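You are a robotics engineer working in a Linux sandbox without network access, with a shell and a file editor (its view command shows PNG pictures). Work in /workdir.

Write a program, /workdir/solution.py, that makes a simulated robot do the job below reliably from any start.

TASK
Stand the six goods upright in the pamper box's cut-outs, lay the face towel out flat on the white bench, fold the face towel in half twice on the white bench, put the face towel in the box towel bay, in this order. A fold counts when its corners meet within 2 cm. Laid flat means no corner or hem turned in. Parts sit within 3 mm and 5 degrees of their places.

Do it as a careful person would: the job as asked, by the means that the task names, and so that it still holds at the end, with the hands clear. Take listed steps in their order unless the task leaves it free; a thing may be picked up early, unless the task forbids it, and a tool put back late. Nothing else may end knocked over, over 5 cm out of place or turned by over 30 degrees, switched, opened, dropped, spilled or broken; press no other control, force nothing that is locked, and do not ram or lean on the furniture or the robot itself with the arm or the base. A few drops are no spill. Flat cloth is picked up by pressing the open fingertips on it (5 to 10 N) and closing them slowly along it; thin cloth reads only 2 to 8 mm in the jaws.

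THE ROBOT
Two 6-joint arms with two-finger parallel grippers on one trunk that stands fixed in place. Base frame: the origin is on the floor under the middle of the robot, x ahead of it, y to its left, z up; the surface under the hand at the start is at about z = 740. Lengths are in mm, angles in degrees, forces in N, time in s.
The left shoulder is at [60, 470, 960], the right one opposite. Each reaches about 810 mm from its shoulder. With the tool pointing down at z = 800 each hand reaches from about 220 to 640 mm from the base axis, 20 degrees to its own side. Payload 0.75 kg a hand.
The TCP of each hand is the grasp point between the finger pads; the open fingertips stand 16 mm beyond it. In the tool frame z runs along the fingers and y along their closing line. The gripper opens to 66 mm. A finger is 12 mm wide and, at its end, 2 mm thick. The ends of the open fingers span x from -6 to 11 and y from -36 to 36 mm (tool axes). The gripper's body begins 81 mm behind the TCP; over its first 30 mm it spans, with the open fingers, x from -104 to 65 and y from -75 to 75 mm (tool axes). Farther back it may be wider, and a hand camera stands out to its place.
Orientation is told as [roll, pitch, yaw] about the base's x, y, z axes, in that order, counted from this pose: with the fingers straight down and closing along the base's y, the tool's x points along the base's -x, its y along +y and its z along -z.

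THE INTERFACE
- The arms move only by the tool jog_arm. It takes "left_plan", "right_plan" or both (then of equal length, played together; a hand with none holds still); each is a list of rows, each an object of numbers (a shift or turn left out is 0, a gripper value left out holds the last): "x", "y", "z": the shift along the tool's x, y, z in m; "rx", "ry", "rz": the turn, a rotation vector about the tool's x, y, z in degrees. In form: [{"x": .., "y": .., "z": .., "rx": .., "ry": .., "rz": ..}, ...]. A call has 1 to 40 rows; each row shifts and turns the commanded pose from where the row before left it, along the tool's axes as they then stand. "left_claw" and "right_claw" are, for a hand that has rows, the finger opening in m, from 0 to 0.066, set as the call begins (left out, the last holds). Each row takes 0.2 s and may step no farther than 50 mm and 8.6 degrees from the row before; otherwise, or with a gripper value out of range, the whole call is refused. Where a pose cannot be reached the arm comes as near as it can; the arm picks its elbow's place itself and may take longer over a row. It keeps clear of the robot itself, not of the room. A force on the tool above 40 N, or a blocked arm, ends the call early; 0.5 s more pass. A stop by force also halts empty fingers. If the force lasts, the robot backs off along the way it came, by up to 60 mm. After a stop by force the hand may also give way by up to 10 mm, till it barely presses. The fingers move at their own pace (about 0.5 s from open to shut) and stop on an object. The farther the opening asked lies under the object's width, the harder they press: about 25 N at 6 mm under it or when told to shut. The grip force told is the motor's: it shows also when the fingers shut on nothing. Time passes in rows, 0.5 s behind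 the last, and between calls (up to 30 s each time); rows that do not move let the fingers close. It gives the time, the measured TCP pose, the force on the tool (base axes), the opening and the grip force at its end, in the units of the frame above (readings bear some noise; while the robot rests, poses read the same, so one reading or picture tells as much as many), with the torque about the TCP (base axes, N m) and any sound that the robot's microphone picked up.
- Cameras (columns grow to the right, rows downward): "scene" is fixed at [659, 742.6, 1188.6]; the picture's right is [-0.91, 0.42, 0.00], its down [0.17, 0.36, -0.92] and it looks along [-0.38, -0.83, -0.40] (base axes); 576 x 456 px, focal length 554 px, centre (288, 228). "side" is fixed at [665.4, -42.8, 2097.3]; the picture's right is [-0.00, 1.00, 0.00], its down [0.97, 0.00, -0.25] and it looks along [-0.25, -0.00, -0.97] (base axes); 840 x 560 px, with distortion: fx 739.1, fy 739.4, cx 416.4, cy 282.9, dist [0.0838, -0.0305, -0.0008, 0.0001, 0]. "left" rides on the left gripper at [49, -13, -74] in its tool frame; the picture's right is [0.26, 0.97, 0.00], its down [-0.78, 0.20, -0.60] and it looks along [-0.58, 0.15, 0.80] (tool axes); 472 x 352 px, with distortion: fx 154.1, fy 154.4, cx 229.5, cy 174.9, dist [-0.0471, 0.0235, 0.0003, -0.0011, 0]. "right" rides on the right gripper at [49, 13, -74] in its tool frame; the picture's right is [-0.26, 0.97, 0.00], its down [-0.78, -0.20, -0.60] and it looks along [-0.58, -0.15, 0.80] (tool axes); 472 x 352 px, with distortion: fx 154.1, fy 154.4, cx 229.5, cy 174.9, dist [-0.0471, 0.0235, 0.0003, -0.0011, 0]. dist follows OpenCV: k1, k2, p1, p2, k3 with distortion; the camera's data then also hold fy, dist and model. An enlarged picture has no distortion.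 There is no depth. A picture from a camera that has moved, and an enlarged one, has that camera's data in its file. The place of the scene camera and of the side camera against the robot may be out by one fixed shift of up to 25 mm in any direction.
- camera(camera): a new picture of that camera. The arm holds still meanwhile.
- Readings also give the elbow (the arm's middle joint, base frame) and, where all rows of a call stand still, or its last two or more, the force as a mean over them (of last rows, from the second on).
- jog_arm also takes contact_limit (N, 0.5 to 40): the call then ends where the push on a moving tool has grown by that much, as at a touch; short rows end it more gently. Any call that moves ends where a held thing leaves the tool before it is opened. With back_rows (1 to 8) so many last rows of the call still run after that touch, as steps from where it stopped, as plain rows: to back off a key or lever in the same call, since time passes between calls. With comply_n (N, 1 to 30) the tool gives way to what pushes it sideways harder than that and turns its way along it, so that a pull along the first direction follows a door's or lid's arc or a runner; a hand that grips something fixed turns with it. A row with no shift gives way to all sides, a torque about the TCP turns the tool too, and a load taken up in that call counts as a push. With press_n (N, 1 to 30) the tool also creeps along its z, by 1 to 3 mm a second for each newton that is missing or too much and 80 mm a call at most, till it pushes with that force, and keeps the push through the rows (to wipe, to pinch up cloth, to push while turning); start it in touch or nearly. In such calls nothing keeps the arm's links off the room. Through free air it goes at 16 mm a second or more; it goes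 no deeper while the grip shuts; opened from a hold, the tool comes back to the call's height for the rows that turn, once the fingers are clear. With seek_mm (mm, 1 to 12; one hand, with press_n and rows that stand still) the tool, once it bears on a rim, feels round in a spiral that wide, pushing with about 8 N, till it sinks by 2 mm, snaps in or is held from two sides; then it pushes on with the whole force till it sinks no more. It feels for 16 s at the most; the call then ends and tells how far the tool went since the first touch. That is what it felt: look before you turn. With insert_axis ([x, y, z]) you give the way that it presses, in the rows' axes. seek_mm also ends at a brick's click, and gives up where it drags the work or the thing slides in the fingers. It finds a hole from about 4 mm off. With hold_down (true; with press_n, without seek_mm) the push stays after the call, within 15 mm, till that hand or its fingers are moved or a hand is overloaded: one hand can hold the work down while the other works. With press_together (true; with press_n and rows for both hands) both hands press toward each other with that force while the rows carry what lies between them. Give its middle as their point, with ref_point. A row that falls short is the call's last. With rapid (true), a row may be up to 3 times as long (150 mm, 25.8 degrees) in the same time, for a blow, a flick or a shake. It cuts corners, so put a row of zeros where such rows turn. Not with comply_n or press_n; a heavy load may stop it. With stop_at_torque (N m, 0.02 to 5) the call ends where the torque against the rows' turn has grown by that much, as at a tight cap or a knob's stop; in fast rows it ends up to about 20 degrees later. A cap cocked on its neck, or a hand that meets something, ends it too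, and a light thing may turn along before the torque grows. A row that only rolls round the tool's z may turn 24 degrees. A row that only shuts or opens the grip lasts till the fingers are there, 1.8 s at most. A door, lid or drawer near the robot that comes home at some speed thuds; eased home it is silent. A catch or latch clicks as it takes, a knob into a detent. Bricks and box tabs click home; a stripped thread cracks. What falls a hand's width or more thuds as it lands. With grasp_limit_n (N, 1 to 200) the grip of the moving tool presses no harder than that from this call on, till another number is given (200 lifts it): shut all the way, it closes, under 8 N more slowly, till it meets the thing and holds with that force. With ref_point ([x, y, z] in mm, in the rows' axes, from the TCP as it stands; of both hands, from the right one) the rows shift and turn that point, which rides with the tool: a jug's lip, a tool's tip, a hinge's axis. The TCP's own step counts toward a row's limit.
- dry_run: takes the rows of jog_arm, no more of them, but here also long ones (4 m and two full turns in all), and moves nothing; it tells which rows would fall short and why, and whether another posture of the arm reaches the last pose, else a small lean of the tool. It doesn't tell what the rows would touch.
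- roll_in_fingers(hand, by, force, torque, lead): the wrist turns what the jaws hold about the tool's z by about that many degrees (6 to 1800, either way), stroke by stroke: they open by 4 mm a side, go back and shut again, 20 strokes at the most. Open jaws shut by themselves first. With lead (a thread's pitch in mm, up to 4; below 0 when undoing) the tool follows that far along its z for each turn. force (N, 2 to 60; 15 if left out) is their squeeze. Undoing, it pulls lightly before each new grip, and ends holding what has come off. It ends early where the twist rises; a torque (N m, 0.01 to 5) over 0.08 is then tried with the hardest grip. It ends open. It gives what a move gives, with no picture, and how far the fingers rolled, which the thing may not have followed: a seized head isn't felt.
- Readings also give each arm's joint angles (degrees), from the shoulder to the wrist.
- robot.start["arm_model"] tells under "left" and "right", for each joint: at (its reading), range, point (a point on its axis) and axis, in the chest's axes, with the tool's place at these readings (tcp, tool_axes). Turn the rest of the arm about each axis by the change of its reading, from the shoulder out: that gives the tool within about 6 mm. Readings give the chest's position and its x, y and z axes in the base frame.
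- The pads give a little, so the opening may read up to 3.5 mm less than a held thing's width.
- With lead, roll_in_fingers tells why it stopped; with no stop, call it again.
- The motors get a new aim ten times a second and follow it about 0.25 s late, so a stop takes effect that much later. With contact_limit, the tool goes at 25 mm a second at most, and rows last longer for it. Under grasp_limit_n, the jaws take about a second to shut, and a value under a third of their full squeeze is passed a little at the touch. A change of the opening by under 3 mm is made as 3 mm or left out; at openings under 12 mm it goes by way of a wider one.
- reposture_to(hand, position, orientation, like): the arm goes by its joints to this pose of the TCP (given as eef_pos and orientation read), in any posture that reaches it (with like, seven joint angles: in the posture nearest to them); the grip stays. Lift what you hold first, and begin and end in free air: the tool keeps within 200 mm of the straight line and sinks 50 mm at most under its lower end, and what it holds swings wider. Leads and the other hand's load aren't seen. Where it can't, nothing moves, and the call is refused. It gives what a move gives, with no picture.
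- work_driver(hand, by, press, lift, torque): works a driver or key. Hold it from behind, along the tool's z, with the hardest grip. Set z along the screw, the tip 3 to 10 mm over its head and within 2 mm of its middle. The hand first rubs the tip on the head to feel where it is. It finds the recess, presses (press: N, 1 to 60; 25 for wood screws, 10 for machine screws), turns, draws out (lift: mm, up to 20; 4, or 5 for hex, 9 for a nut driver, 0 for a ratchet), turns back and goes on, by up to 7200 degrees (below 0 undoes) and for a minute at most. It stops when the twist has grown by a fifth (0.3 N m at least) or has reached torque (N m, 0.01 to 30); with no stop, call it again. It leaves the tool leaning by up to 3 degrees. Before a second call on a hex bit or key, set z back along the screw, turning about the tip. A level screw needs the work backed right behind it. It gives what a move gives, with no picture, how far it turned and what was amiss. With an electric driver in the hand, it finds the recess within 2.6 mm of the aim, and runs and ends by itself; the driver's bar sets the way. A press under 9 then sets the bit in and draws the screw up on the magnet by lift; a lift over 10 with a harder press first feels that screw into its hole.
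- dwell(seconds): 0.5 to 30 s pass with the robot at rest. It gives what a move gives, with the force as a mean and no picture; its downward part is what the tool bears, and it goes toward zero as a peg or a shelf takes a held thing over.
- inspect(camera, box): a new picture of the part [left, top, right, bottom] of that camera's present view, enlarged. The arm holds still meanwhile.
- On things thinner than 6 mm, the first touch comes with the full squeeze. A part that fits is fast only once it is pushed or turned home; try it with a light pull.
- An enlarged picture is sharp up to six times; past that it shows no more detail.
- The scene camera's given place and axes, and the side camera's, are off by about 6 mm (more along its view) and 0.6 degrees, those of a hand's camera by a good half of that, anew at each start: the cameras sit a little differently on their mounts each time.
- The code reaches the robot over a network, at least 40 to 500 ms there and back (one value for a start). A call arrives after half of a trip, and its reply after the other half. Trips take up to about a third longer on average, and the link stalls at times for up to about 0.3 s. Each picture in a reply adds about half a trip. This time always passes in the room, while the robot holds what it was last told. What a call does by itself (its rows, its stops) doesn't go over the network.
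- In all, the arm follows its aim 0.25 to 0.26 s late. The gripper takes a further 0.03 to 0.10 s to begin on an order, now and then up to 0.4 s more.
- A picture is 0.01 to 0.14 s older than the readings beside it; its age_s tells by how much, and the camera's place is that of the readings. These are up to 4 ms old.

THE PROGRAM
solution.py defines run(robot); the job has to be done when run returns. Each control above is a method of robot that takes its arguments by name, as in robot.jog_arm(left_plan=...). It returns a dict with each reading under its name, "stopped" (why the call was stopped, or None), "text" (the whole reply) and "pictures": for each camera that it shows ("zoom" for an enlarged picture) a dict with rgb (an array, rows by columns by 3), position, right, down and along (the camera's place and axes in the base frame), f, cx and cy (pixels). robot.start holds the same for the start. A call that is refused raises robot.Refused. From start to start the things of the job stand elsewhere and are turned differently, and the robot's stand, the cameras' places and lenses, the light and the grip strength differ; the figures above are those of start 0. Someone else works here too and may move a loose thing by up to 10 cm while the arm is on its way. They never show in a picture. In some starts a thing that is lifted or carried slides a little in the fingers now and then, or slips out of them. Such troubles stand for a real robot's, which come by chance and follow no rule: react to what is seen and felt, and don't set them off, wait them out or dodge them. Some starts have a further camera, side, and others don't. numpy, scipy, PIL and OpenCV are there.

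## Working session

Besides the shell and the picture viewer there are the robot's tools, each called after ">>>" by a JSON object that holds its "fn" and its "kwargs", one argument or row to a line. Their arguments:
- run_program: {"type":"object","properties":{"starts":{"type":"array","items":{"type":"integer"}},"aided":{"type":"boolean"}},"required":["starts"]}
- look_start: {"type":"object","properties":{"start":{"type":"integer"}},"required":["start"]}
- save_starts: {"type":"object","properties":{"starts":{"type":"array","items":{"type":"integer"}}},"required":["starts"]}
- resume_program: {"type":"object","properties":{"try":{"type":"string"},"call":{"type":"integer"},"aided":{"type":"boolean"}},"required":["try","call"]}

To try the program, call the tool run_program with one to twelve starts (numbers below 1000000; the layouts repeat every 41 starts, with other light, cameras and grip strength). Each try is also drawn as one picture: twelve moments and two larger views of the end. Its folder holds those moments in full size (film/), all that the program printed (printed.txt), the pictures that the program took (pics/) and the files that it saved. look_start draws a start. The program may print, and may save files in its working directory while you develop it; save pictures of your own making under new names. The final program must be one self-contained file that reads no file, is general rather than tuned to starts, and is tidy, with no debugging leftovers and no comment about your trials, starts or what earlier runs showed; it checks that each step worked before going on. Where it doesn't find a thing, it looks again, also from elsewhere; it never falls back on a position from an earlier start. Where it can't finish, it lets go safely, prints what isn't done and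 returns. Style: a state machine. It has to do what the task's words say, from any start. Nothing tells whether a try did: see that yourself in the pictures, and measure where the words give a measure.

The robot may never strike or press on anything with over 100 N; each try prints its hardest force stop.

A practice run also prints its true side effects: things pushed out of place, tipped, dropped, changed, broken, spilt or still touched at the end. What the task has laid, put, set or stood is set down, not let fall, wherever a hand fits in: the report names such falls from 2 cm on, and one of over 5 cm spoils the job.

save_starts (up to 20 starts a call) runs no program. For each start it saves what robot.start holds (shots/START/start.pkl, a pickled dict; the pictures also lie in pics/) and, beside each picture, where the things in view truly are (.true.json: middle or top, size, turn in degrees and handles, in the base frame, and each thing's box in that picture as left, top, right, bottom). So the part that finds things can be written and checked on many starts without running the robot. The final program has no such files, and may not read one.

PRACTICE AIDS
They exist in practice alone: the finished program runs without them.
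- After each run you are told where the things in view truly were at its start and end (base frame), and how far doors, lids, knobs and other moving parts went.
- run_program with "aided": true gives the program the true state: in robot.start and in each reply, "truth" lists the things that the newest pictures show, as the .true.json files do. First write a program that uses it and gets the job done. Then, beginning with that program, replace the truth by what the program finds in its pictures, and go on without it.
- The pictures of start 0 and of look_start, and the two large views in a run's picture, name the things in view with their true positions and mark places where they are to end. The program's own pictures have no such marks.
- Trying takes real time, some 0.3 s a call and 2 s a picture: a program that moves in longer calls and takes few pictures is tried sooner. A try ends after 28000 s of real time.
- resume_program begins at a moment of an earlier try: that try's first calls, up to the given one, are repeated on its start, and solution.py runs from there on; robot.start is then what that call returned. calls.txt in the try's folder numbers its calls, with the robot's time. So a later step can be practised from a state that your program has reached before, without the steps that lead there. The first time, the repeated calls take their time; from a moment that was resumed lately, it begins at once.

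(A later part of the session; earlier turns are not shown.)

```bash
cd /workdir && wc -l src/*.py && cat src/80_towel.py
```

```text
    10 src/00_head.py
   280 src/10_arm.py
   179 src/20_shapes.py
   130 src/30_view.py
   218 src/40_find.py
   132 src/45_cloth.py
    99 src/50_rig.py
   157 src/60_plan.py
   446 src/70_goods.py
   468 src/80_towel.py
    68 src/90_job.py
  2187 total
# ------------------------------------------------------------------ the towel

MIDLINE = 20.0
SLIPS = np.array([[15, 20, 0], [15, -20, 0], [-15, 0, 0]])


def hanging(arm, x, z, half, way, least=0):
    """The pose in which a hand holds its end of a hem that runs from left to right and is to go this way along x."""
    return arm.reaching([x, MIDLINE + arm.side * half, z], -arm.side * (90 + 45 * way), max(least, 118 - half))


def half_span(tips):
    """How far from the midline the hands can go with these tips before the cloth between them may be taut."""
    return int(np.clip(np.linalg.norm(tips[0].spot - tips[1].spot) / 2, 78, 132))


def laying_way(tips):
    """Which way along x to lay the towel down so that it keeps its upper face up."""
    return 1 if np.cross(tips[1].place - tips[0].place, toward(tips[0].inward) + toward(tips[1].inward))[2] < 0 else -1


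def pair_routes(arms, tips):
    """Each hand's poses from rest to a pinch across its tip and on to hanging, or None if they can't be gone."""
    options, way = [], laying_way(tips)
    for arm, tip, other in zip(arms, tips, tips[::-1]):
        routes, lifted = [], hanging(arm, 450, 1080, half_span(tips), way, 20 * (way < 0))
        for lean in (0, 10, -10, 20, 30):
            T = tips_at(tip.spot, tip.inward, lean, tip.inward)
            beside = shifted(T, 50 * unit(tip.place - other.place) + UP * 110)
            if off_body(T) > 15 and min(arm.ease(T), arm.ease(shifted(T, UP * 110))) > 1:
                routes.append((lean ** 2, [resting(arm), beside, shifted(T, UP * 110), T, shifted(T, UP * 90), lifted]))
        options.append(routes)
    for left, right in sorted(product(*options), key=lambda pair: pair[0][0] + pair[1][0]):
        routes = dict(zip(arms, (left[1], right[1])))
        if room_along(routes) > 8:
            return routes
    return None


def trailing(arm):
    """The poses by which a hand trails the hanging towel out across the bench, away from its own side."""
    begin, end = np.array([470, 45 + 245 * arm.side, 0]), np.array([400, 15 - 145 * arm.side, 0])
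    course = [(0, 1185), (0.1, 1135), (0.3, 1040), (0.6, 900), (0.87, 785), (1, 756)]
    return [arm.reaching(begin + share * (end - begin) + UP * z, heading(end - begin)) for share, z in course]


def backed_off(T):
    """The poses by which the open fingers leave the cloth."""
    return [shifted(T @ pose([0, 0, -30]), UP * rise) for rise in (0, 70)]


def fold_pose(arm, corners, folds, lean, share):
    """A hand's pose on the arc from its near corner to the far one, where the fingers lean back toward the fold."""
    near, far = corners[[3, 2] if arm.side > 0 else [0, 1]]
    ahead = unit(corners[1] + corners[2] - corners[0] - corners[3])
    left = np.cross(UP, ahead)
    bite, short, inside, rise = PAR["fold"][folds][arm.name]
    lean = share * lean - (1 - share) * PAR["lean0"][folds]
    start = near + bite * (ahead - left * arm.side) + UP * 2
    end = far - short * ahead - inside * arm.side * left + UP * rise
    place = start + (end - start) * (1 - np.cos(np.pi * share)) / 2 + UP * 75 * np.sin(np.pi * share)
    facing = heading(ahead) + arm.side * (70 * share - 125)
    slant = (22 * share + folds * (15 - 7 * share)) * toward(facing) + lean * toward(facing - 90 * arm.side)
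    return tips_at(place, facing + 180 * folds, np.linalg.norm(slant), heading(slant))


def peeking(arm, corners, folds):
    """The pose at the top of the arc from which a hand sees its far corner past the fingers."""
    ahead, place = heading(corners[1] - corners[0]), apply(fold_pose(arm, corners, folds, 0, 0.5), FINGERTIPS)
    return tips_at(place, ahead + arm.side * (107 if folds else -100), 20, ahead - 68 * arm.side)


def stow_route(arm, box):
    """How to lay the folded towel, which hangs by a corner, along a diagonal of the bay: (worth, side, poses)."""
    middle, options = apply(box, BAY_MIDDLE), []
    goods = [(good, box @ good.seat) for good in GOODS]
    for way, side, lean in product(yaw_of(box) + np.array([45, 135]), (-90, 90), (36, 30, 24, 16)):
        A, H, E = PAR["A"], 220 - PAR["in3"], PAR["end3"]
        course = [(A + 12, 235, 0), (A, H, 0), (A - 0.286 * (A + E), 0.785 * H, 0.3), (A - 0.63 * (A + E), 0.506 * H, 0.7), (20 - E, 27 + lean / 2, 1), (-E, PAR["rise3"] + lean / 2, 1)]
        route = [tips_at(middle + along * toward(way) + UP * rise, way + side, lean * share, way) for along, rise, share in course]
        ease = arm.ease_along(route + backed_off(route[-1]))
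        points = apply(route[-1], hand_points(PAR['open3']))
        room = min(clearance(points, [(BOX, box), *goods]) * 3, points[:, 0].min() - 205)
        options.append((min(ease, room, 4) * 10 + lean + min(ease, 15) / 2 - side / 45, side, route))
    return max(options, key=first)


class Folding:
    """The states that lay the towel out, fold it and put it away. Each gives the next state."""

    def see_towel(self, count):
        """Find the towel, first where it was last; keeps its outline and gives so many close views of it."""
        for place in [self.towel_place, *([x, y, BENCH] for y in (400, 100, -200) for x in (380, 600))]:
            place = np.array(place, float)
            wide = level(Chart(place[:2] - 200, place[:2] + 201, 50).spots.reshape(-1, 2), BENCH)
            try:
                rough = Outline(self.views_of(wide, 1, 1040), place, 420)
            except Trouble:
                continue
            if rough.area > 5000:
                break
        else:
            raise Trouble("the towel is not to be seen")
        views = []
        for more in (count, 2, 2):
            rim = rough.points[::20]
            views += self.views_of(np.vstack([rim + 25 * unit(rim - rough.middle), (rim + rough.middle)[::3] / 2]), more, 960)
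            rough = self.outline = Outline(views, rough.middle, 280)
            self.towel_place = rough.middle
            log("towel", rough.middle, rough.area / SIDE ** 2, rough.sure.mean(), len(views))
            if rough.sure.mean() > 0.97:
                return views
        raise Trouble("the towel's outline is not to be seen all round")

    def see_corner(self, arm, corners, k, z=BENCH + 3):
        """Where the towel's edges meet near one of its expected corners, in a new view from where the hand is."""
        corner = corners[k]
        ways = [unit(corners[other % 4] - corner) for other in (k - 1, k + 1)]
        view = self.rig.look(arm, corner + level(oblong(150, 150), 0))
        outline = Outline([view], corner, 100, z)
        found = crossing(*[outline.line(corner + 15 * way, corner + 65 * way, 24) for way in ways])
        log("corner", arm.name, k, found, found - corner)
        return found

    def lower(self, holds, opening, press=0.3):
        """Set the open fingertips down at {arm: pose}."""
        rig = self.rig
        rig.travel({arm: shifted(T, UP * 50) for arm, T in holds.items()}, BENCH + 110, claws=dict.fromkeys(holds, opening))
        rig.move({arm: [shifted(T, UP * 16)] for arm, T in holds.items()}, 10)
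        for arm in holds:
            arm.learn(0.7)
        rig.move({arm: [T] for arm, T in holds.items()}, 6, press=press)
        log("down", *[(arm.name, _fmt(arm.tips - apply(T, FINGERTIPS)), _fmt(arm.force)) for arm, T in holds.items()])
        if any(np.linalg.norm(arm.tips - apply(T, FINGERTIPS)) > 25 for arm, T in holds.items()):
            raise Trouble("the fingers did not get down to the towel")

    def pinch(self, holds, opening, press=0.3, sweep=0.0):
        """Pinch up the cloth at {arm: pose}; with sweep the outer finger comes to the inner one, which holds the layers down."""
        def opened(T, share):
            outward = T[:3, 1] * np.sign(T[:3, 1] @ (T[:3, 3] - self.outline.middle))
            return shifted(T, (sweep * at_height(outward, 0) + UP * abs(outward[2])) * share * opening / 2)

        self.lower({arm: opened(T, 1) for arm, T in holds.items()}, opening, press)
        log("jaws", _jaws(holds))
        for share in PAR["steps"] if sweep else (0,):
            aims = {arm: [arm.command(opened(T, share), press)] * 3 for arm, T in holds.items()}
            with suppress(Stopped):
                self.rig.play(aims, dict.fromkeys(holds, opening * share))
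            log("jaws", [arm.opening for arm in holds], *[_fmt(arm.tips - apply(T, FINGERTIPS)) for arm, T in holds.items()], _jaws(holds))
        log("pinched", [(arm.opening, arm.squeeze) for arm in holds], _tw())

    def check_hold(self, arms):
        if any(arm.opening < 1.5 for arm in arms):
            raise Trouble("the fingers have no hold of the towel")

    def let_go(self, arms, opening=66):
        self.way_down = None
        self.rig.grip(dict.fromkeys(arms, opening))
        self.rig.move({arm: backed_off(arm.goal) for arm in arms}, 14)
        self.rig.resync(*arms)

    def inspect_towel(self):
        """See how the towel lies and go on from there."""
        self.look_again = self.inspect_towel
        self.looks += 1
        if self.looks > PAR["looks"]:
            return self.give_up("the towel would not lie as it should")
        self.views = self.see_towel(2 if self.folds else 4)
        if self.folds == 2:
            return self.bring_quarter if self.misshape(146, 146) < 30 else self.unfold
        if self.folds == 1:
            return self.bring_half if self.misshape(SIDE, 146) < 25 else self.unfold
        self.open_side = 0.0
        return self.bring_flat if self.misshape(SIDE, SIDE) < 40 else self.choose_tips

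    def misshape(self, length, width):
        """How far the towel is from a smooth oblong; keeps its corners, the open side running from corner 1 to corner 2."""
        try:
            corners = self.outline.corners()
        except Trouble:
            return np.inf
        sides = (corners + np.roll(corners, -1, 0)) / 2 - corners.mean(0)
        self.corners = corners = np.roll(corners, 1 - np.argmax(unit(sides) @ toward(self.open_side) - np.linalg.norm(sides, axis=1) / 100), 0)
        self.sides = np.linalg.norm(corners - np.roll(corners, -1, 0), axis=1)
        gaps = np.linalg.norm(self.outline.points - corners[:, None], axis=2).min(1)
        log("shape", self.sides, gaps, self.outline.area / length / width, corners[:, :2], _tw())
        if gaps.max() > (30 if self.folds else 14) or self.outline.area < 0.85 * length * width:
            return np.inf
        log("creases", creases(self.views, corners, BENCH + 6 * 2 ** self.folds, 12 + 8 * self.folds))
        if creases(self.views, corners, BENCH + 6 * 2 ** self.folds, 12 + 8 * self.folds) > 50:
            return np.inf
        self.open_side = heading(corners[2] - corners[1]) - 90
        return abs(self.sides - [width, length, width, length]).max()

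    def choose_tips(self):
        """Choose two places that are likely the ends of one hem, and bring them within reach of both hands."""
        outline, middle = self.outline, self.outline.middle
        tips = sorted(find_tips(self.views, middle), key=lambda tip: -tip.merit)[:5]
        self.tips = tips = tips + [bulge for bulge in outline.bulges() if all(bulge.gap(tip) > 25 for tip in tips)]
        log("tips", *[_fmt([*tip.place[:2], tip.inward, tip.merit]) for tip in tips], _tw())
        pairs = [*combinations(tips, 2), *[(tip, outline.hem_end(tip, side)) for tip in tips for side in (1, -1) if tip.merit > 0.25]]
        pairs = [pair[::order] for pair in pairs for order in (1, -1) if 140 < pair[0].gap(pair[1]) < SIDE + 30]

        def worth(pair):
            tried = sum(tip.gap(other) < 20 for tip in pair for other in self.pinched)
            return sum(np.log(tip.merit) + np.linalg.norm(tip.place - middle) / 250 for tip in pair) - tried / 2

        best = (PAR["least"], None, None, None)
        for pair in sorted(pairs, key=worth, reverse=True):
            cost, shift, angle = self.way_to_lifting(pair, worth(pair) - best[0])
            best = max(best, (worth(pair) - cost, pair, shift, angle), key=first)
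        _, self.pair, shift, angle = best
        stalled = len(self.areas) > 1 and outline.area < self.areas[-2] + 0.1 * SIDE ** 2
        if stalled or self.dragged > 3 or not self.pair:
            return self.unfold
        log("pair", self.pair[0].place, self.pair[1].place, [tip.merit for tip in self.pair], best[0], shift, angle)
        if shift is None:
            self.pinched += self.pair
            return self.spread
        share, ends = 50 / max(abs(angle), 50), outline.points[::20] - middle
        moves = apply(upright(shift, share * angle), ends) - ends
        self.drag(shift, share * angle, 0.7, ends[np.argmax(np.linalg.norm(moves, axis=1) + (moves * unit(ends)).sum(1) / 2)])
        self.dragged += 1
        return self.inspect_towel

    def way_to_lifting(self, pair, most):
        """How to slide the towel till the hands reach a left and a right tip, at less than this cost: (cost, shift, angle)."""
        arms, middle = self.rig.arms, self.outline.middle
        if most > 0 and pair_routes(arms, pair):
            return 0, None, None
        askew = wrap(90 - heading(pair[0].place - pair[1].place))
        for angle in (askew - np.clip(askew, -slant, slant) for slant in (35, 15)):
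            cost, turned = 0.2 + 0.5 * self.dragged + abs(angle) / 100, upright(middle, angle) @ pose(-middle)
            between = apply(turned, (pair[0].place + pair[1].place) / 2)
            nearest = max(self.front + 15, 215) + between[0] - apply(turned, self.outline.points)[:, 0].min()
            shifts = [np.array([x, y, BENCH]) - between for x in np.arange(max(nearest, 320), 541, 30) for y in (-50, 0, 50)]
            for shift in sorted(shifts, key=np.linalg.norm):
                if cost < most and all(pair_routes(arms, [tip.moved(shifted(turned, shift + slip)) for tip in pair]) for slip in SLIPS):
                    return cost, shift, angle
        return np.inf, None, None

    def drag(self, shift, angle=0.0, lead=0.7, way=None):
        """Slide and turn the towel as far as one hand can, pressing it toward its leading side or the given way."""
        rig, middle = self.rig, self.outline.middle
        ahead, way = self.outline.points - middle, unit(shift if way is None else way)
        spot = middle + lead * ahead[np.argmax(ahead @ way - 2 * abs(np.cross(way, ahead)[:, 2]))]
        spot[0] = max(spot[0], 262)
        motion = [upright(middle + share * shift, share * angle) @ pose(-middle) for share in np.linspace(0, 1, 7)]
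        plans = []
        for arm, facing, lean in product(rig.arms, range(-180, 180, 30), (0, 15, 30)):
            poses = [T @ tips_at(spot, facing, lean, facing) for T in motion]
            fine = np.minimum.accumulate([arm.ease_along([A, B]) > 1 and B[0, 3] > 255 for A, B in zip(poses[:1] + poses, poses)]).sum()
            awkward = abs(wrap(facing + angle / 2 - arm.bearing(spot))) / 500 + arm.distance(spot) / 2000 + lean / 100
            plans.append((fine - awkward, arm, poses[:fine]))
        _, arm, poses = max(plans, key=first)
        if len(poses) < 2:
            raise Trouble("the towel is out of reach")
        self.touch(arm, poses[0], 66)
        height = UP * (arm.tips[2] - BENCH)
        rig.move({arm: [shifted(T, height) for T in poses[1:]]}, 15, press=0.4)
        log("dragged", arm.name, len(poses), arm.tips - apply(poses[-1], FINGERTIPS), arm.force, _jaws([arm]), _err(toward(0)))
        rig.shift(arm, UP * 80, 14)
        self.towel_place = apply(motion[len(poses) - 1], middle)
        self.open_side += yaw_of(motion[len(poses) - 1])

    def touch(self, arm, T, opening):
        """Come down toward a pose on the towel's ground till the open fingertips bear on the cloth."""
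        self.rest(*[other for other in self.rig.arms if other is not arm])
        self.lower({arm: shifted(T, UP * 42)}, opening, 0.5)
        while arm.goal[2, 3] - arm.now[2, 3] > 1 and arm.goal[2, 3] > T[2, 3] + 2:
            self.rig.shift(arm, -UP * 5, 5, press=0.5)
        log("touch", arm.tips[2] - BENCH, arm.force, _jaws([arm]))

    def unfold(self):
        """Lift the top layer by a tip till the towel hangs open, and trail it out to begin anew."""
        rig, outline = self.rig, self.outline
        if self.folds:
            way = toward(self.open_side - 45)
            self.tips = [Tip(outline.points[np.argmax(outline.points @ way)], heading(-way), 1.0)]
        plans = []
        for tip, arm, more, aside, lean in product(self.tips, rig.arms, (0, 15, 35), range(0, 360, 45), (0, 15, 30)):
            spot = floor_at(self.box, tip.spot + more * toward(tip.inward))
            T = tips_at(spot, tip.inward + 180 + aside, lean, arm.bearing(spot))
            room = clearance(apply(shifted(T, UP * 12), hand_points(PAR["narrow"])), self.obstacles())
            if off_body(T) > 15 and room > 4 and arm.ease_along([T, shifted(T, UP * 100)]) > 1:
                tried = sum(tip.gap(other) < 20 for other in self.pinched)
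                plans.append((np.log(tip.merit) - tried - more / 30 - abs(wrap(aside)) / 200 - lean / 50, arm, T, tip))
        if not plans:
            self.drag(np.array([max(self.front + 150, 420), MIDLINE, BENCH]) - outline.middle)
            return self.inspect_towel
        _, arm, T, tip = max(plans, key=first)
        self.pinched.append(tip)
        log("single", arm.name, tip.place, tip.merit, T)
        for opening in (PAR["narrow"], 50):
            self.touch(arm, T, opening)
            rig.grip({arm: 0})
            log("unfold", arm.opening, _tw())
            if arm.opening > 2.2:
                break
        self.check_hold([arm])
        course = trailing(arm)
        self.folds, self.stowed, self.look_again = 0, False, self.inspect_towel
        self.pinched, self.areas, self.dragged = [], [], 0
        self.towel_place, self.way_down = np.array([440, 20, BENCH]), {arm: course}
        above = arm.reaching(at_height(arm.tips + course[0][:3, 3], 2200) / 2, yaw_of(T) + 180)
        rig.move({arm: [shifted(arm.goal, UP * 100), above, *course]}, 18)
        self.let_go([arm])
        log("laid", _snap("laid"))
        return self.inspect_towel

    def spread(self):
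        """Lift the towel by two tips, draw it taut between them and lay it down, trailing it over the bench."""
        rig, routes = self.rig, pair_routes(self.rig.arms, self.pair)
        way, half, near = laying_way(self.pair), half_span(self.pair), max(self.front + 5, 275)
        begin, end = (665, near + 30) if way < 0 else (near - 20, near + SIDE + 5)

        def laying():
            course = [(0, 1025), (0.11, 998), (0.29, 940), (0.58, 845), (0.87, 767), (1, 752)]
            return {arm: [hanging(arm, begin + share * (end - begin), z, half, way) for share, z in course] for arm in rig.arms}

        self.rest()
        rig.move({arm: route[1:3] for arm, route in routes.items()}, claws=dict.fromkeys(rig.arms, PAR["narrow"]))
        self.pinch({arm: route[3] for arm, route in routes.items()}, PAR["narrow"], PAR["light"])
        weak = [arm for arm in rig.arms if arm.opening < PAR["weak"]]
        if weak:
            rig.grip(dict.fromkeys(weak, 30))
            self.pinch({arm: shifted(routes[arm][3], -UP) for arm in weak}, 50)
        self.check_hold(rig.arms)
        self.towel_place, self.way_down = np.array([near + SIDE / 2, MIDLINE, BENCH]), laying()
        self.pinched, self.ironed, self.dragged = [], 0, 0
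        self.areas.append(self.outline.area)
        rig.move({arm: route[4:5] for arm, route in routes.items()}, 15)
        rig.move({arm: route[5:] for arm, route in routes.items()}, 20)
        for half in range(half, 181, 6):
            rig.move({arm: [hanging(arm, begin, 1050, half, way)] for arm in rig.arms}, 20)
            log("hang", half, rig.left.tips - rig.right.tips, [arm.opening for arm in rig.arms], _tw())
            if 2 * half - (rig.left.tips - rig.right.tips)[1] > 11:
                break
        rig.move(laying(), 20)
        log("lying", way, rig.left.tips, rig.right.tips)
        self.let_go(rig.arms)
        log("laid", _snap("laid"))
        return self.inspect_towel

    def can_fold(self, corners):
        """Whether both hands reach these corners; keeps how far they can lean back at the far ones."""
        near = corners[:, 0].min() - max(self.front, 258)
        for self.lean in (32, 24, 16, 8)[:2 + 2 * (near < 22)]:
            if all(arm.ease(fold_pose(arm, corners, self.folds, self.lean, share)) > 1 for arm in self.rig.arms for share in (0, 0.5, 1)):
                return near > -6
        return False

    def way_to_folding(self):
        return np.array([max(self.front, 258) + 10 - self.corners[:, 0].min(), MIDLINE - self.corners[:, 1].mean(), 0])

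    def bring_flat(self):
        """Draw the last waves out of the towel, and bring it to where both hands can fold it."""
        flat = self.sides.min() > SIDE - 14 and self.outline.area > 0.95 * SIDE ** 2
        if flat and self.can_fold(self.corners):
            return self.fold
        self.ironed += 1
        if abs(self.open_side) > 15 or self.ironed > 3:
            return self.choose_tips
        shift = self.way_to_folding()
        if not flat:
            way = toward(self.open_side + 90 * (self.sides.argmin() % 2))
            shift = way * (SIDE + 8 - self.sides.min()) * (1 if shift @ way > 12 else -1)
        self.drag(shift)
        return self.inspect_towel

    def bring_half(self):
        """Turn the halved towel's open side to the right, and bring it to where both hands can fold it."""
        angle, corners = wrap(-90 - self.open_side), np.roll(self.corners, -1, 0)
        if abs(angle) > 10:
            shift = np.array([max(self.front, 258) + 165, MIDLINE, BENCH]) - corners.mean(0)
            ends = [100 * toward(self.open_side + side) for side in (90, -90)]
            self.drag(shift, angle, PAR["lead"], max(ends, key=lambda end: np.linalg.norm(apply(upright(shift, angle), end) - end)))
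        elif self.can_fold(corners):
            self.corners = corners
            return self.fold
        else:
            self.drag(self.way_to_folding(), angle / 2, 0.4)
        return self.inspect_towel

    def fold(self):
        """Carry the two near corners over to the far ones."""
        rig, corners, edges = self.rig, self.corners.copy(), BENCH + 3 + 4 * self.folds
        ahead = heading(corners[1] - corners[0])

        def arc(*tenths):
            return {arm: [fold_pose(arm, corners, self.folds, self.lean, k / 10) for k in tenths] for arm in rig.arms}

        self.rest()
        rig.move({arm: [shifted(T, [0, 120 * arm.side, 180]), shifted(T, UP * 90)] for arm, (T,) in arc(0).items()}, claws=dict.fromkeys(rig.arms, 66))
        corners[[3, 0]] = [self.see_corner(arm, self.corners, k, edges) for arm, k in zip(rig.arms, (3, 0))]
        log("before", self.folds, _err(toward(ahead - 90)))
        self.pinch({arm: T for arm, (T,) in arc(0).items()}, PAR["wide"][self.folds], 0.3, PAR["sweep"][self.folds])
        self.check_hold(rig.arms)
        log("bite", *[_fmt((arm.tips - corners[k]) @ about(2, ahead)[:3, :2]) for arm, k in zip(rig.arms, (3, 0))])
        self.way_down = arc(4, 2, 0)
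        rig.move({arm: [*route, peeking(arm, corners, self.folds)] for arm, route in arc(1, 2, 3).items()}, 20)
        self.check_hold(rig.arms)
        log("peek", *[_fmt(arm.now[:3, 3] - arm.goal[:3, 3]) for arm in rig.arms], [arm.opening for arm in rig.arms], _jaws(rig.arms))
        rig.correct(rig.arms, 8)
        corners[[2, 1]] = [self.see_corner(arm, self.corners, k, edges) for arm, k in zip(rig.arms, (2, 1))]
        rig.move(arc(7, 8, 9, 10), 14)
        log("jaws", _jaws(rig.arms))
        log("over", *[_fmt((arm.tips - corners[k]) @ about(2, ahead)[:3, :3]) for arm, k in zip(rig.arms, (2, 1))], _snap("over"))
        self.check_hold(rig.arms)
        self.folds, self.areas = self.folds + 1, []
        self.open_side, self.towel_place = ahead, corners.mean(0) + toward(ahead) * SIDE / 4
        self.let_go(rig.arms, PAR["open1"])
        log(f"fold{self.folds}", self.lean, _snap(f"fold{self.folds}"), _err(toward(ahead)))
        return self.inspect_towel

    def bring_quarter(self):
        """Bring the folded towel to where the right hand can lift it by its open corner."""
        shift = np.array([max(self.front + 105, 380), -60, BENCH]) - self.corners.mean(0)
        angle = wrap(-45 - self.open_side)
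        if np.linalg.norm(shift) < 40 and abs(angle) < 20:
            return self.stow
        self.drag(shift, np.clip(angle, -35, 35), 0)
        return self.inspect_towel

    def stow(self):
        """Lift the folded towel by its open corner and lay it into the bay along a diagonal."""
        rig, arm = self.rig, self.rig.right
        self.find_box()
        _, side, route = stow_route(arm, self.box)
        inward = heading(self.corners[3] - self.corners[1])
        rig.travel({arm: tips_at(self.corners[1] + 10 * toward(inward) + UP * 100, inward + side, 14, inward)}, HIGH, 40, {arm: 66})
        spot = self.see_corner(arm, self.corners, 1, BENCH + 9) + PAR["in3"] * toward(inward) + UP * PAR["z3"]
        log("before stow", _err(toward(inward)))

        def held(along, rise, lean):
            return tips_at(spot + along * toward(inward) + UP * rise, inward + side, lean, inward)

        self.pinch({arm: held(0, 0, PAR["lean3"])}, PAR["wide"][2], 0.6, PAR["sweep"][2])
        self.check_hold([arm])
        self.way_down = {arm: [held(70, 160, 0), held(40, 90, 14), held(0, 15, 35)]}
        rig.move({arm: [held(50, 100, 14), held(70, 230, 0)]}, 15)
        self.check_hold([arm])
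        log("jaws", _jaws([arm]))
        log("route", side, min(map(arm.ease, route)), 180 - lean_of(route[-1]), _tw())
        rig.move({arm: route[:1]}, 25)
        self.check_hold([arm])
        rig.correct([arm], 8)
        self.way_down, self.look_again = {arm: route[-2:]}, self.inspect_bay
        self.open_side = heading(route[-1][:3, 3] - route[0][:3, 3]) + 45
        rig.move({arm: route[1:]}, 12)
        log("released", _jaws([arm]), _tw())
        self.let_go([arm], max(PAR["open3"], arm.opening + 19))
        self.rest(arm)
        log("stowed", _snap("stowed"), _err(toward(0)))
        return self.inspect_bay

    def inspect_bay(self):
        """See that the towel lies folded inside the bay."""
        self.find_box()
        middle = apply(self.box, BAY_MIDDLE)
        self.views = self.views_of(apply(self.box, level(oblong(220, 220), 20) + BAY_MIDDLE), 3, 960, [self.rig.right])
        self.outline = Outline(self.views, middle, 170, BENCH + 22, -1.05)
        reach = abs(apply(inverse(self.box), self.outline.points) - BAY_MIDDLE)[:, :2].max()
        log("bay", reach, _corner_views(self, middle))
        self.stowed = reach < 102
        if self.stowed and self.misshape(150, 150) < 25 or self.looks > PAR["looks"] - 8:
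            return self.return_box
        return self.unfold
```

```bash
cd /workdir && cat src/45_cloth.py src/90_job.py exp/hook.py build.sh
```

```text
# ------------------------------------------------------------------ finding the towel

SIDE = 297.0


class Tip:
    """A sharp point of the towel's outline, with the heading that leads from it into the cloth."""

    def __init__(self, place, inward, merit):
        self.place, self.inward, self.merit = at_height(place, BENCH), inward, merit
        self.spot = self.place + 22 * toward(inward) + UP * 3

    def gap(self, other):
        return np.linalg.norm(self.place - other.place)

    def moved(self, T):
        return Tip(apply(T, self.place), self.inward + yaw_of(T), self.merit)


class Outline:
    """The towel's outline at height z round a place, as far as all the views agree on it.

    Its points run anticlockwise, 1 mm apart; `sure` tells which of them are edges of the cloth
    rather than of the views. What is darker than `darkest` does not count as cloth.
    """

    def __init__(self, views, place, reach, z=BENCH + 3, darkest=-9.0):
        chart = Chart(place[:2] - reach, place[:2] + reach, max(0.5, reach / 200))
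        seen, bare = np.zeros((2, *chart.spots.shape[:2]), bool)
        for view in views:
            teal, shown = chart.paint(view, np.minimum(view.teal, (view.colours[..., 0] - darkest) / 4), z)
            seen |= shown
            bare |= shown & (teal < 0)
        loops = cv2.findContours((seen & ~bare).astype(np.uint8), cv2.RETR_EXTERNAL, cv2.CHAIN_APPROX_NONE)[0]
        loop = max(loops, key=cv2.contourArea, default=np.zeros((1, 1, 2), np.int32))
        self.area = cv2.contourArea(loop) * chart.cell ** 2
        if self.area < 400:
            raise Trouble("the towel is not to be seen")
        cells = loop[:, 0, ::-1]
        sure = cv2.dilate(bare.astype(np.uint8), np.ones((3, 3)))[cells[:, 0], cells[:, 1]]
        points = gaussian_filter1d(chart.low + chart.cell * cells, 1.5, axis=0, mode="wrap")
        along = np.concatenate([[0], np.linalg.norm(np.diff(points, axis=0), axis=1).cumsum()])
        steps = np.arange(0, along[-1], 1.0)
        self.points = np.transpose([np.interp(steps, along, values) for values in (*points.T, np.full(len(along), BENCH))])
        self.sure = np.interp(steps, along, sure) > 0.5
        moments = cv2.moments(self.points[:, :2].astype(np.float32))
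        self.middle = np.array([moments["m10"], moments["m01"], BENCH * moments["m00"]]) / moments["m00"]

    def tips(self):
        """The places where two straight edges meet sharply at about a right angle."""
        def at(step):
            return np.roll(self.points, -step, 0)

        ahead, behind = unit(at(16) - at(4)), unit(at(-16) - at(-4))
        sine = np.cross(ahead, behind)[:, 2]
        angle = np.degrees(np.arctan2(sine, (ahead * behind).sum(1)))
        meet = at(4) + ahead * (np.cross(at(-4) - at(4), behind)[:, 2] / np.maximum(sine, 0.1))[:, None]
        blunt = np.linalg.norm(meet - self.points, axis=1)
        bent = abs(np.cross(ahead, at(10) - at(4))[:, 2]) + abs(np.cross(behind, at(-10) - at(-4))[:, 2])
        merit = np.exp(-((angle - 90) / 35) ** 2 - (blunt / 4) ** 2 - (bent / 2) ** 2)
        merit *= minimum_filter1d(self.sure, 25, mode="wrap")
        peaks = np.flatnonzero((merit > 0.1) & (merit == maximum_filter1d(merit, 25, mode="wrap")))
        return [Tip(meet[k], heading(ahead[k] + behind[k]), merit[k]) for k in peaks]

    def bulges(self):
        """The places that stand out farthest from the middle, as tips of little merit."""
        far = np.linalg.norm(self.points - self.middle, axis=1)
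        inward = np.roll(self.points, 30, 0) + np.roll(self.points, -30, 0) - 2 * self.points
        return [Tip(self.points[k], heading(inward[k]), 0.07) for k in np.flatnonzero(far == maximum_filter1d(far, 81, mode="wrap"))]

    def hem_end(self, tip, side):
        """Where the straight edge ends that leaves a tip anticlockwise (side 1) or clockwise (-1), as a tip."""
        nearest = np.linalg.norm(self.points - tip.place, axis=1).argmin()
        run = np.roll(self.points, -nearest, 0)[::side] - tip.place
        bend = 1 + (unit(np.roll(run, 14, 0) - run) * unit(np.roll(run, -14, 0) - run)).sum(1)
        bow = np.tril(abs(unit(run) @ np.cross(UP, run).T)).max(1)
        k = 25 + np.argmax(((bend > 0.1) & (bend == maximum_filter1d(bend, 25)) | (bow > 22))[25:])
        back, on = unit(np.take(run, [k - 25, k + 25], 0, mode="wrap") - run[k])
        inward = heading(back) - side * min(np.degrees(np.arccos(back @ on)) / 2, 45)
        if abs(np.linalg.norm(run[k]) - SIDE) < 25:
            return Tip(tip.place + run[k], inward, 1.0)
        return Tip(tip.place + run[k - 10], inward, 0.4)

    def line(self, a, b, band):
        """The straight edge that runs within a band from a to b, as a point and a direction."""
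        point, way, length = (a + b) / 2, unit(b - a), np.linalg.norm(b - a)
        points = self.points[self.sure & (abs((self.points - point) @ way) < length / 2)]
        for width in (band, max(band / 2, 2), max(band / 4, 2)):
            points = points[abs(np.cross(way, points - point)[:, 2]) < width]
            if len(points) < 0.3 * length:
                raise Trouble("an edge of the towel is not straight")
            x, y, *point = cv2.fitLine(points[:, :2].astype(np.float32), cv2.DIST_HUBER, 1, 0.01, 0.01)[:, 0]
            point, way = at_height(point, BENCH), np.array([x, y, 0.0]) * np.sign(x * way[0] + y * way[1])
        return point, way

    def corners(self):
        """Where its four sides meet, anticlockwise from the near right one."""
        box = level(cv2.boxPoints(cv2.minAreaRect(self.points[:, :2].astype(np.float32))), BENCH)
        box = sorted(box, key=lambda corner: wrap(heading(corner - box.mean(0))))
        sides = [self.line(0.92 * a + 0.08 * b, 0.08 * a + 0.92 * b, 30) for a, b in zip(box, np.roll(box, -1, 0))]
        return np.array([crossing(sides[k - 1], sides[k]) for k in range(4)])


def crossing(one, other):
    (p, u), (q, v) = one, other
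    return p + u * np.cross(q - p, v)[2] / np.cross(u, v)[2]


def creases(views, corners, z, margin):
    """The length of the edges that show on the towel's top at height z, farther than the margin from its sides."""
    chart = Chart(corners[:, :2].min(0), corners[:, :2].max(0), 1.0)
    inward = -side_normals(corners[:, :2])[:, :2]
    inside = (chart.spots @ inward.T - (corners[:, :2] * inward).sum(1)).min(-1) > margin
    lengths = []
    for view in views:
        bright, shown = chart.paint(view, view.colours[..., 0], z)
        slope = np.hypot(*np.gradient(cv2.GaussianBlur(bright, (0, 0), 1.0)))
        step = slope - cv2.GaussianBlur(slope, (0, 0), 5)
        lengths.append(((step > 0.018) & inside & (cv2.erode(np.uint8(shown), np.ones((13, 13))) > 0)).sum() / 3)
    return np.median(lengths)


def find_tips(views, place):
    """The tips that lie on the bench: those that different views put at the same place."""
    found = [tip for view in views for tip in Outline([view], place, 260).tips()]
    tips = []
    for tip in sorted(found, key=lambda tip: -tip.merit):
        same = [other for other in found if other.gap(tip) < 7]
        if all(other.gap(tip) > 12 for other in tips):
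            inward = heading(sum(other.merit * toward(other.inward) for other in same))
            tips.append(Tip(tip.place, inward, sum(other.merit for other in same) / len(views)))
    return tips
# ------------------------------------------------------------------ the job


class Job(Packing, Folding):
    """The state machine: each state does one step, checks it and gives the next state."""

    def __init__(self, robot):
        self.rig = Rig(robot)
        self.look_again, self.failure = self.calibrate, None
        self.box = self.home = self.held = self.way_down = None
        self.loose, self.seated, self.restood, self.pinched, self.areas = {}, [], set(), [], []
        self.towel_place, self.open_side, self.taken_at = np.array([400.0, 280.0, BENCH]), 0.0, UP
        self.troubles = self.steps = self.looks = self.dragged = self.ironed = self.folds = 0
        self.stowed = False

    def work(self, state):
        while state:
            log("==", state.__name__, _state(self, state))
            self.steps += 1
            try:
                state = state() if self.steps != 300 else self.give_up("the steps go round in circles")
            except (Trouble, self.rig.robot.Refused) as trouble:
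                log("TROUBLE", trouble)
                self.troubles += 1
                state = self.recover if self.troubles < PAR["troubles"] else self.give_up(str(trouble))
        self.report()

    def give_up(self, reason):
        """Leave the job: let go, bring the box back and lift the hands away, as far as that works."""
        if self.failure:
            return None
        self.failure, self.troubles = reason, PAR["troubles"] - 4
        self.look_again = self.finish if self.home is None or self.loose else self.return_box
        return self.recover

    def recover(self):
        """Set down what the hands still hold, lift them clear and look again."""
        rig = self.rig
        way, self.way_down = self.way_down, None
        if way:
            rig.move(way, 15)
        if self.held is not None and rig.right.opening > self.grasp.width - 8:
            return self.put_back
        self.held = None
        rig.grip({arm: min(66, arm.opening + 30) for arm in rig.arms})
        rig.move({arm: [shifted(arm.goal, UP * max(0, 900 - arm.goal[2, 3]))] for arm in rig.arms}, 14)
        rig.resync(*rig.arms)
        return self.look_again

    def finish(self):
        """See that the goods still stand in their cut-outs, and lift the hands away."""
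        if not self.failure:
            self.look_again = self.survey
            self.check_seats(self.seated)
        self.rest()
        return None

    def report(self):
        undone = [f"the {good.name} is not in its cut-out" for good in GOODS if good not in self.seated]
        undone += ["the towel is not folded twice"] * (self.folds < 2) + ["the towel is not in the bay"] * (not self.stowed)
        if self.failure:
            print(f"Stopped because {self.failure}.", "Not done: " + "; ".join(undone or ["tidying up"]) + ".")


def run(robot):
    job = Job(robot)
    log("start", _begin(job))
    job.work(job.calibrate)
import pickle as _pk, io as _io, os as _os
TRUTH={}
class Spy:
    def __init__(s,r): s.r=r;s.start=r.start;s.Refused=r.Refused;s.eat(r.start);_CLK[0]=0
    def eat(s,reply):
        _CLK[0]+=1;_CLK[1]=reply.get('clock',_CLK[1])
        for t in reply.get('truth') or []: TRUTH[t['name'].split()[-1]]=t
        if reply.get('stopped'): log('STOPPED',reply['stopped'])
        with open('replies.txt','a') as f: f.write(f"--{_CLK[0]} "+str(reply.get('text',''))[:1500]+'\n')
        return reply
    def __getattr__(s,n): return lambda **k: s.eat(getattr(s.r,n)(**k))
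_init=Rig.__init__
Rig.__init__=lambda self,robot:_init(self,Spy(robot))
_look=Rig.look
def _look2(self,arm,*a,**k):
    v=_look(self,arm,*a,**k)
    with open('views.pkl','ab') as f: _pk.dump(dict(call=_CLK[0],name=arm.name,reading=v.reading,opening=v.opening,offsets=arm.offsets,camera=arm.camera,lens=v.lens.__dict__,png=cv2.imencode('.png',v.rgb)[1],towel=TRUTH.get('towel')),f)
    return v
Rig.look=_look2
_KINDS=('Job','Rig','Arm','Lens','Grasp','View','Outline','Tip','Chart')
def _pack(o):
    if isinstance(o,Good): return ('#good',o.name)
    if isinstance(o,Spy): return None
    if type(o).__name__=='Arm': return ('#arm',o.name)
    if type(o).__name__ in _KINDS: return ('#obj',type(o).__name__,_pack(o.__dict__))
    if isinstance(o,dict): return ('#dict',[(_pack(k),_pack(v)) for k,v in o.items()])
    if isinstance(o,(list,set,tuple)): return ('#'+type(o).__name__,[_pack(v) for v in o])
    if callable(o): return ('#method',o.__name__)
    return o
def _unpack(o,arms):
    if not isinstance(o,tuple): return o
    k=o[0]
    if k=='#good': return [g for g in GOODS if g.name==o[1]][0]
    if k=='#arm': return arms[o[1]]
    if k=='#method': return ('#m',o[1])
    if k=='#obj':
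        x=object.__new__(globals()[o[1]]);x.__dict__.update(_unpack(o[2],arms));return x
    if k=='#dict': return {_unpack(a,arms):_unpack(b,arms) for a,b in o[1]}
    return {'#list':list,'#set':set,'#tuple':tuple}[k](_unpack(v,arms) for v in o[1])
def save_state(job,name):
    with open('states.pkl','ab') as f: _pk.dump((_CLK[0],name,{a.name:_pack(a.__dict__) for a in job.rig.arms},_pack(job)),f)
def load_state(robot,run,call):
    with open(f'/workdir/runs/{run}/states.pkl','rb') as f:
        found=None
        while True:
            try: s=_pk.load(f)
            except EOFError: break
            if s[0]==call and found is None: found=s
    arms={n:object.__new__(Arm) for n in found[2]}
    for n,a in arms.items(): a.__dict__.update(_unpack(found[2][n],arms))
    job=_unpack(found[3],arms)
    for k,v in list(job.__dict__.items()):
        if isinstance(v,tuple) and v[:1]==('#m',): setattr(job,k,getattr(job,v[1]))
    if robot is not None: job.rig.robot=Spy(robot);_CLK[0]=call
    return job,found[1]
PAR=dict(least=-3.0,narrow=32,light=0.2,weak=2.4,looks=60,troubles=15,A=102,lead=0.65,fold=[dict(left=(9,23,7,19),right=(9,25,24,19)),dict(left=(22,25,15,30),right=(27,26,18,30))],lean0=(0,13),wide=(50,47,54),sweep=(0,1,1),steps=(0.65,0.3,0,0),open1=34,in3=46,z3=2,lean3=20,end3=68,rise3=14,open3=28)
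_JOB=[None];_SN={};SNAP=[('scene',)]
def _tw():
    t=TRUTH.get('towel')
    return f"| T {_fmt(t['own_corners']).replace('.0','')} open {t.get('lies_open')} top {t.get('top_z')}" if t else ''
def _err(way):
    t=TRUTH.get('towel')
    if not t: return ''
    c=np.array(t['own_corners']);way=unit(way);d=np.linalg.norm((c[:,None]-c)[...,:2],axis=2);M=np.array([way,np.cross(UP,way)]).T
    if d.max()>150:
        out=[]
        for i in range(4):
            j=np.argsort(d[i])[1]
            if (c[i,2],i)<(c[j,2],j): out.append(((c[i]@M)[1],_fmt((c[j]-c[i])@M)))
        return 'ERR(right,left) '+' '.join(o[1] for o in sorted(out))
    o=np.argsort(c[:,2]);return f'SPREAD {d.max():.1f} '+' '.join(f'{k}:{_fmt(((c[k]-c[o[0]])@M).round())}' for k in o)+f' z {c[o,2]-740}'
def _snap(tag):
    job=_JOB[0];rig=job.rig;t=TRUTH.get('towel')
    for c in SNAP[0]:
        if (c,) not in _SN:
            try: _SN[(c,)]=rig.robot.start['pictures'][c] if c in rig.robot.start.get('pictures',{}) else rig.robot.camera(camera=c)['pictures'][c]
            except Exception: _SN[(c,)]=None
        p=_SN[(c,)]
        if p is None: continue
        at,size={'hang4':([470,(290 if rig.left.tips[2]>1100 else -200),970],230),'hang':([620,25,930],190),'hang3':(rig.right.tips-UP*90,130),'stowed':(apply(job.box,BAY_MIDDLE),130),'laid':(job.towel_place,180),'fold1':(job.towel_place,150),'over':(job.towel_place+[70,0,20],150)}.get(tag,(job.towel_place,110))
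        L=Lens(p);px=L.project(apply(inverse(told_pose(p)),np.array(at,float)+[[x*size,y*size,z] for x in(-1,1) for y in(-1,1) for z in((-size,size) if 'hang' in tag else (0,40))]))
        box=[int(v) for v in (*np.clip(px.min(0),0,L.size-40),*np.clip(px.max(0),40,L.size))]
        try: z=rig.robot.inspect(camera=c,box=box)['pictures']['zoom']
        except Exception as e: log('nosnap',e);continue
        _SN['n']=_SN.get('n',0)+1;cv2.imwrite(f"s{_SN['n']:02}_{tag}.jpg",np.asarray(z['rgb'])[:,:,::-1])
    return _tw()

class _Until(BaseException): pass
UNTIL=None;CAP=1650;_N=[0]
VARIANTS=[];_V=[0]
def _variant():
    if not VARIANTS: return
    v=VARIANTS[_V[0]%len(VARIANTS)];PAR.update(_PAR0);PAR.update(v);log('variant',_V[0]%len(VARIANTS),v)
_PAR0={}
def _begin(job):
    _JOB[0]=job;_PAR0.update(PAR)
    try:
        with open('/workdir/dbg/counter','ab') as f: f.write(b'x');f.flush();_V[0]=f.tell()
    except Exception: _V[0]=int(abs(job.rig.left.reading[0,3])*10)
    _variant();return ''
def _state(job,state):
    v=job.__dict__.pop('views',None)
    save_state(job,state.__name__)
    if v is not None: job.views=v
    _N[0]+=1
    if _N[0]>1 and state.__name__==UNTIL: raise _Until()
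    if _CLK[1]>CAP and job.folds==0 and not job.failure and state.__name__=='inspect_towel': job.looks=99
    return ''
JAWS=False
def _jaws(arms):
    if not JAWS: return ''
    rig=_JOB[0].rig
    for arm in arms:
        if arm.name not in JAWS: continue
        px=arm.lens.project(apply(inverse(arm.camera),FINGERTIPS+[[0,-55,-25],[0,55,-25],[0,-55,25],[0,55,25]]));c=px.mean(0)
        z=rig.robot.inspect(camera=arm.name,box=[int(c[0]-100),int(c[1]-85),int(c[0]+100),int(min(c[1]+65,350))])['pictures']['zoom']
        _SN['j']=_SN.get('j',0)+1;cv2.imwrite(f"j{_SN['j']:02}_{arm.name}.jpg",np.asarray(z['rgb'])[:,:,::-1])
    return ''

CYCLES=[1]
_ib=Folding.inspect_bay
def inspect_bay(self):
    nxt=_ib(self);CYCLES[0]-=1;log('verdict',nxt.__name__,_err(toward(self.open_side-45)))
    if CYCLES[0]>0 and not self.failure and _CLK[1]<1150: self.looks=0;_V[0]+=1;_variant();return self.unfold
    return self.return_box
Folding.inspect_bay=inspect_bay
def _corner_views(job,middle): return ''
#!/bin/sh
# build.sh final -> tidy solution.py ; build.sh [extra.py ...] -> solution.py with logging
cd /workdir
python3 - "$@" <<'P'
import glob,sys,re
parts=[open(f).read().strip('\n') for f in sorted(glob.glob('src/*.py'))]
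s=parts[0]+'\n\n'+'\n\n\n'.join(parts[1:])+'\n'
lg=open('exp/log.py').read()
open('lib.py','w').write(s+lg+'\n_CLK[0]=-1\n')
if sys.argv[1:]==['final']: s=re.sub(r'(?m)^\s*log\(.*\n','',s) if False else ''.join(l for l in s.splitlines(True) if not l.lstrip().startswith('log('))
else:
    s+='\n\n'+lg+open('exp/hook.py').read()
    for f in sys.argv[1:]: s+='\n\n'+open(f).read()
open('solution.py','w').write(s)
compile(s,'solution.py','exec')
P
```

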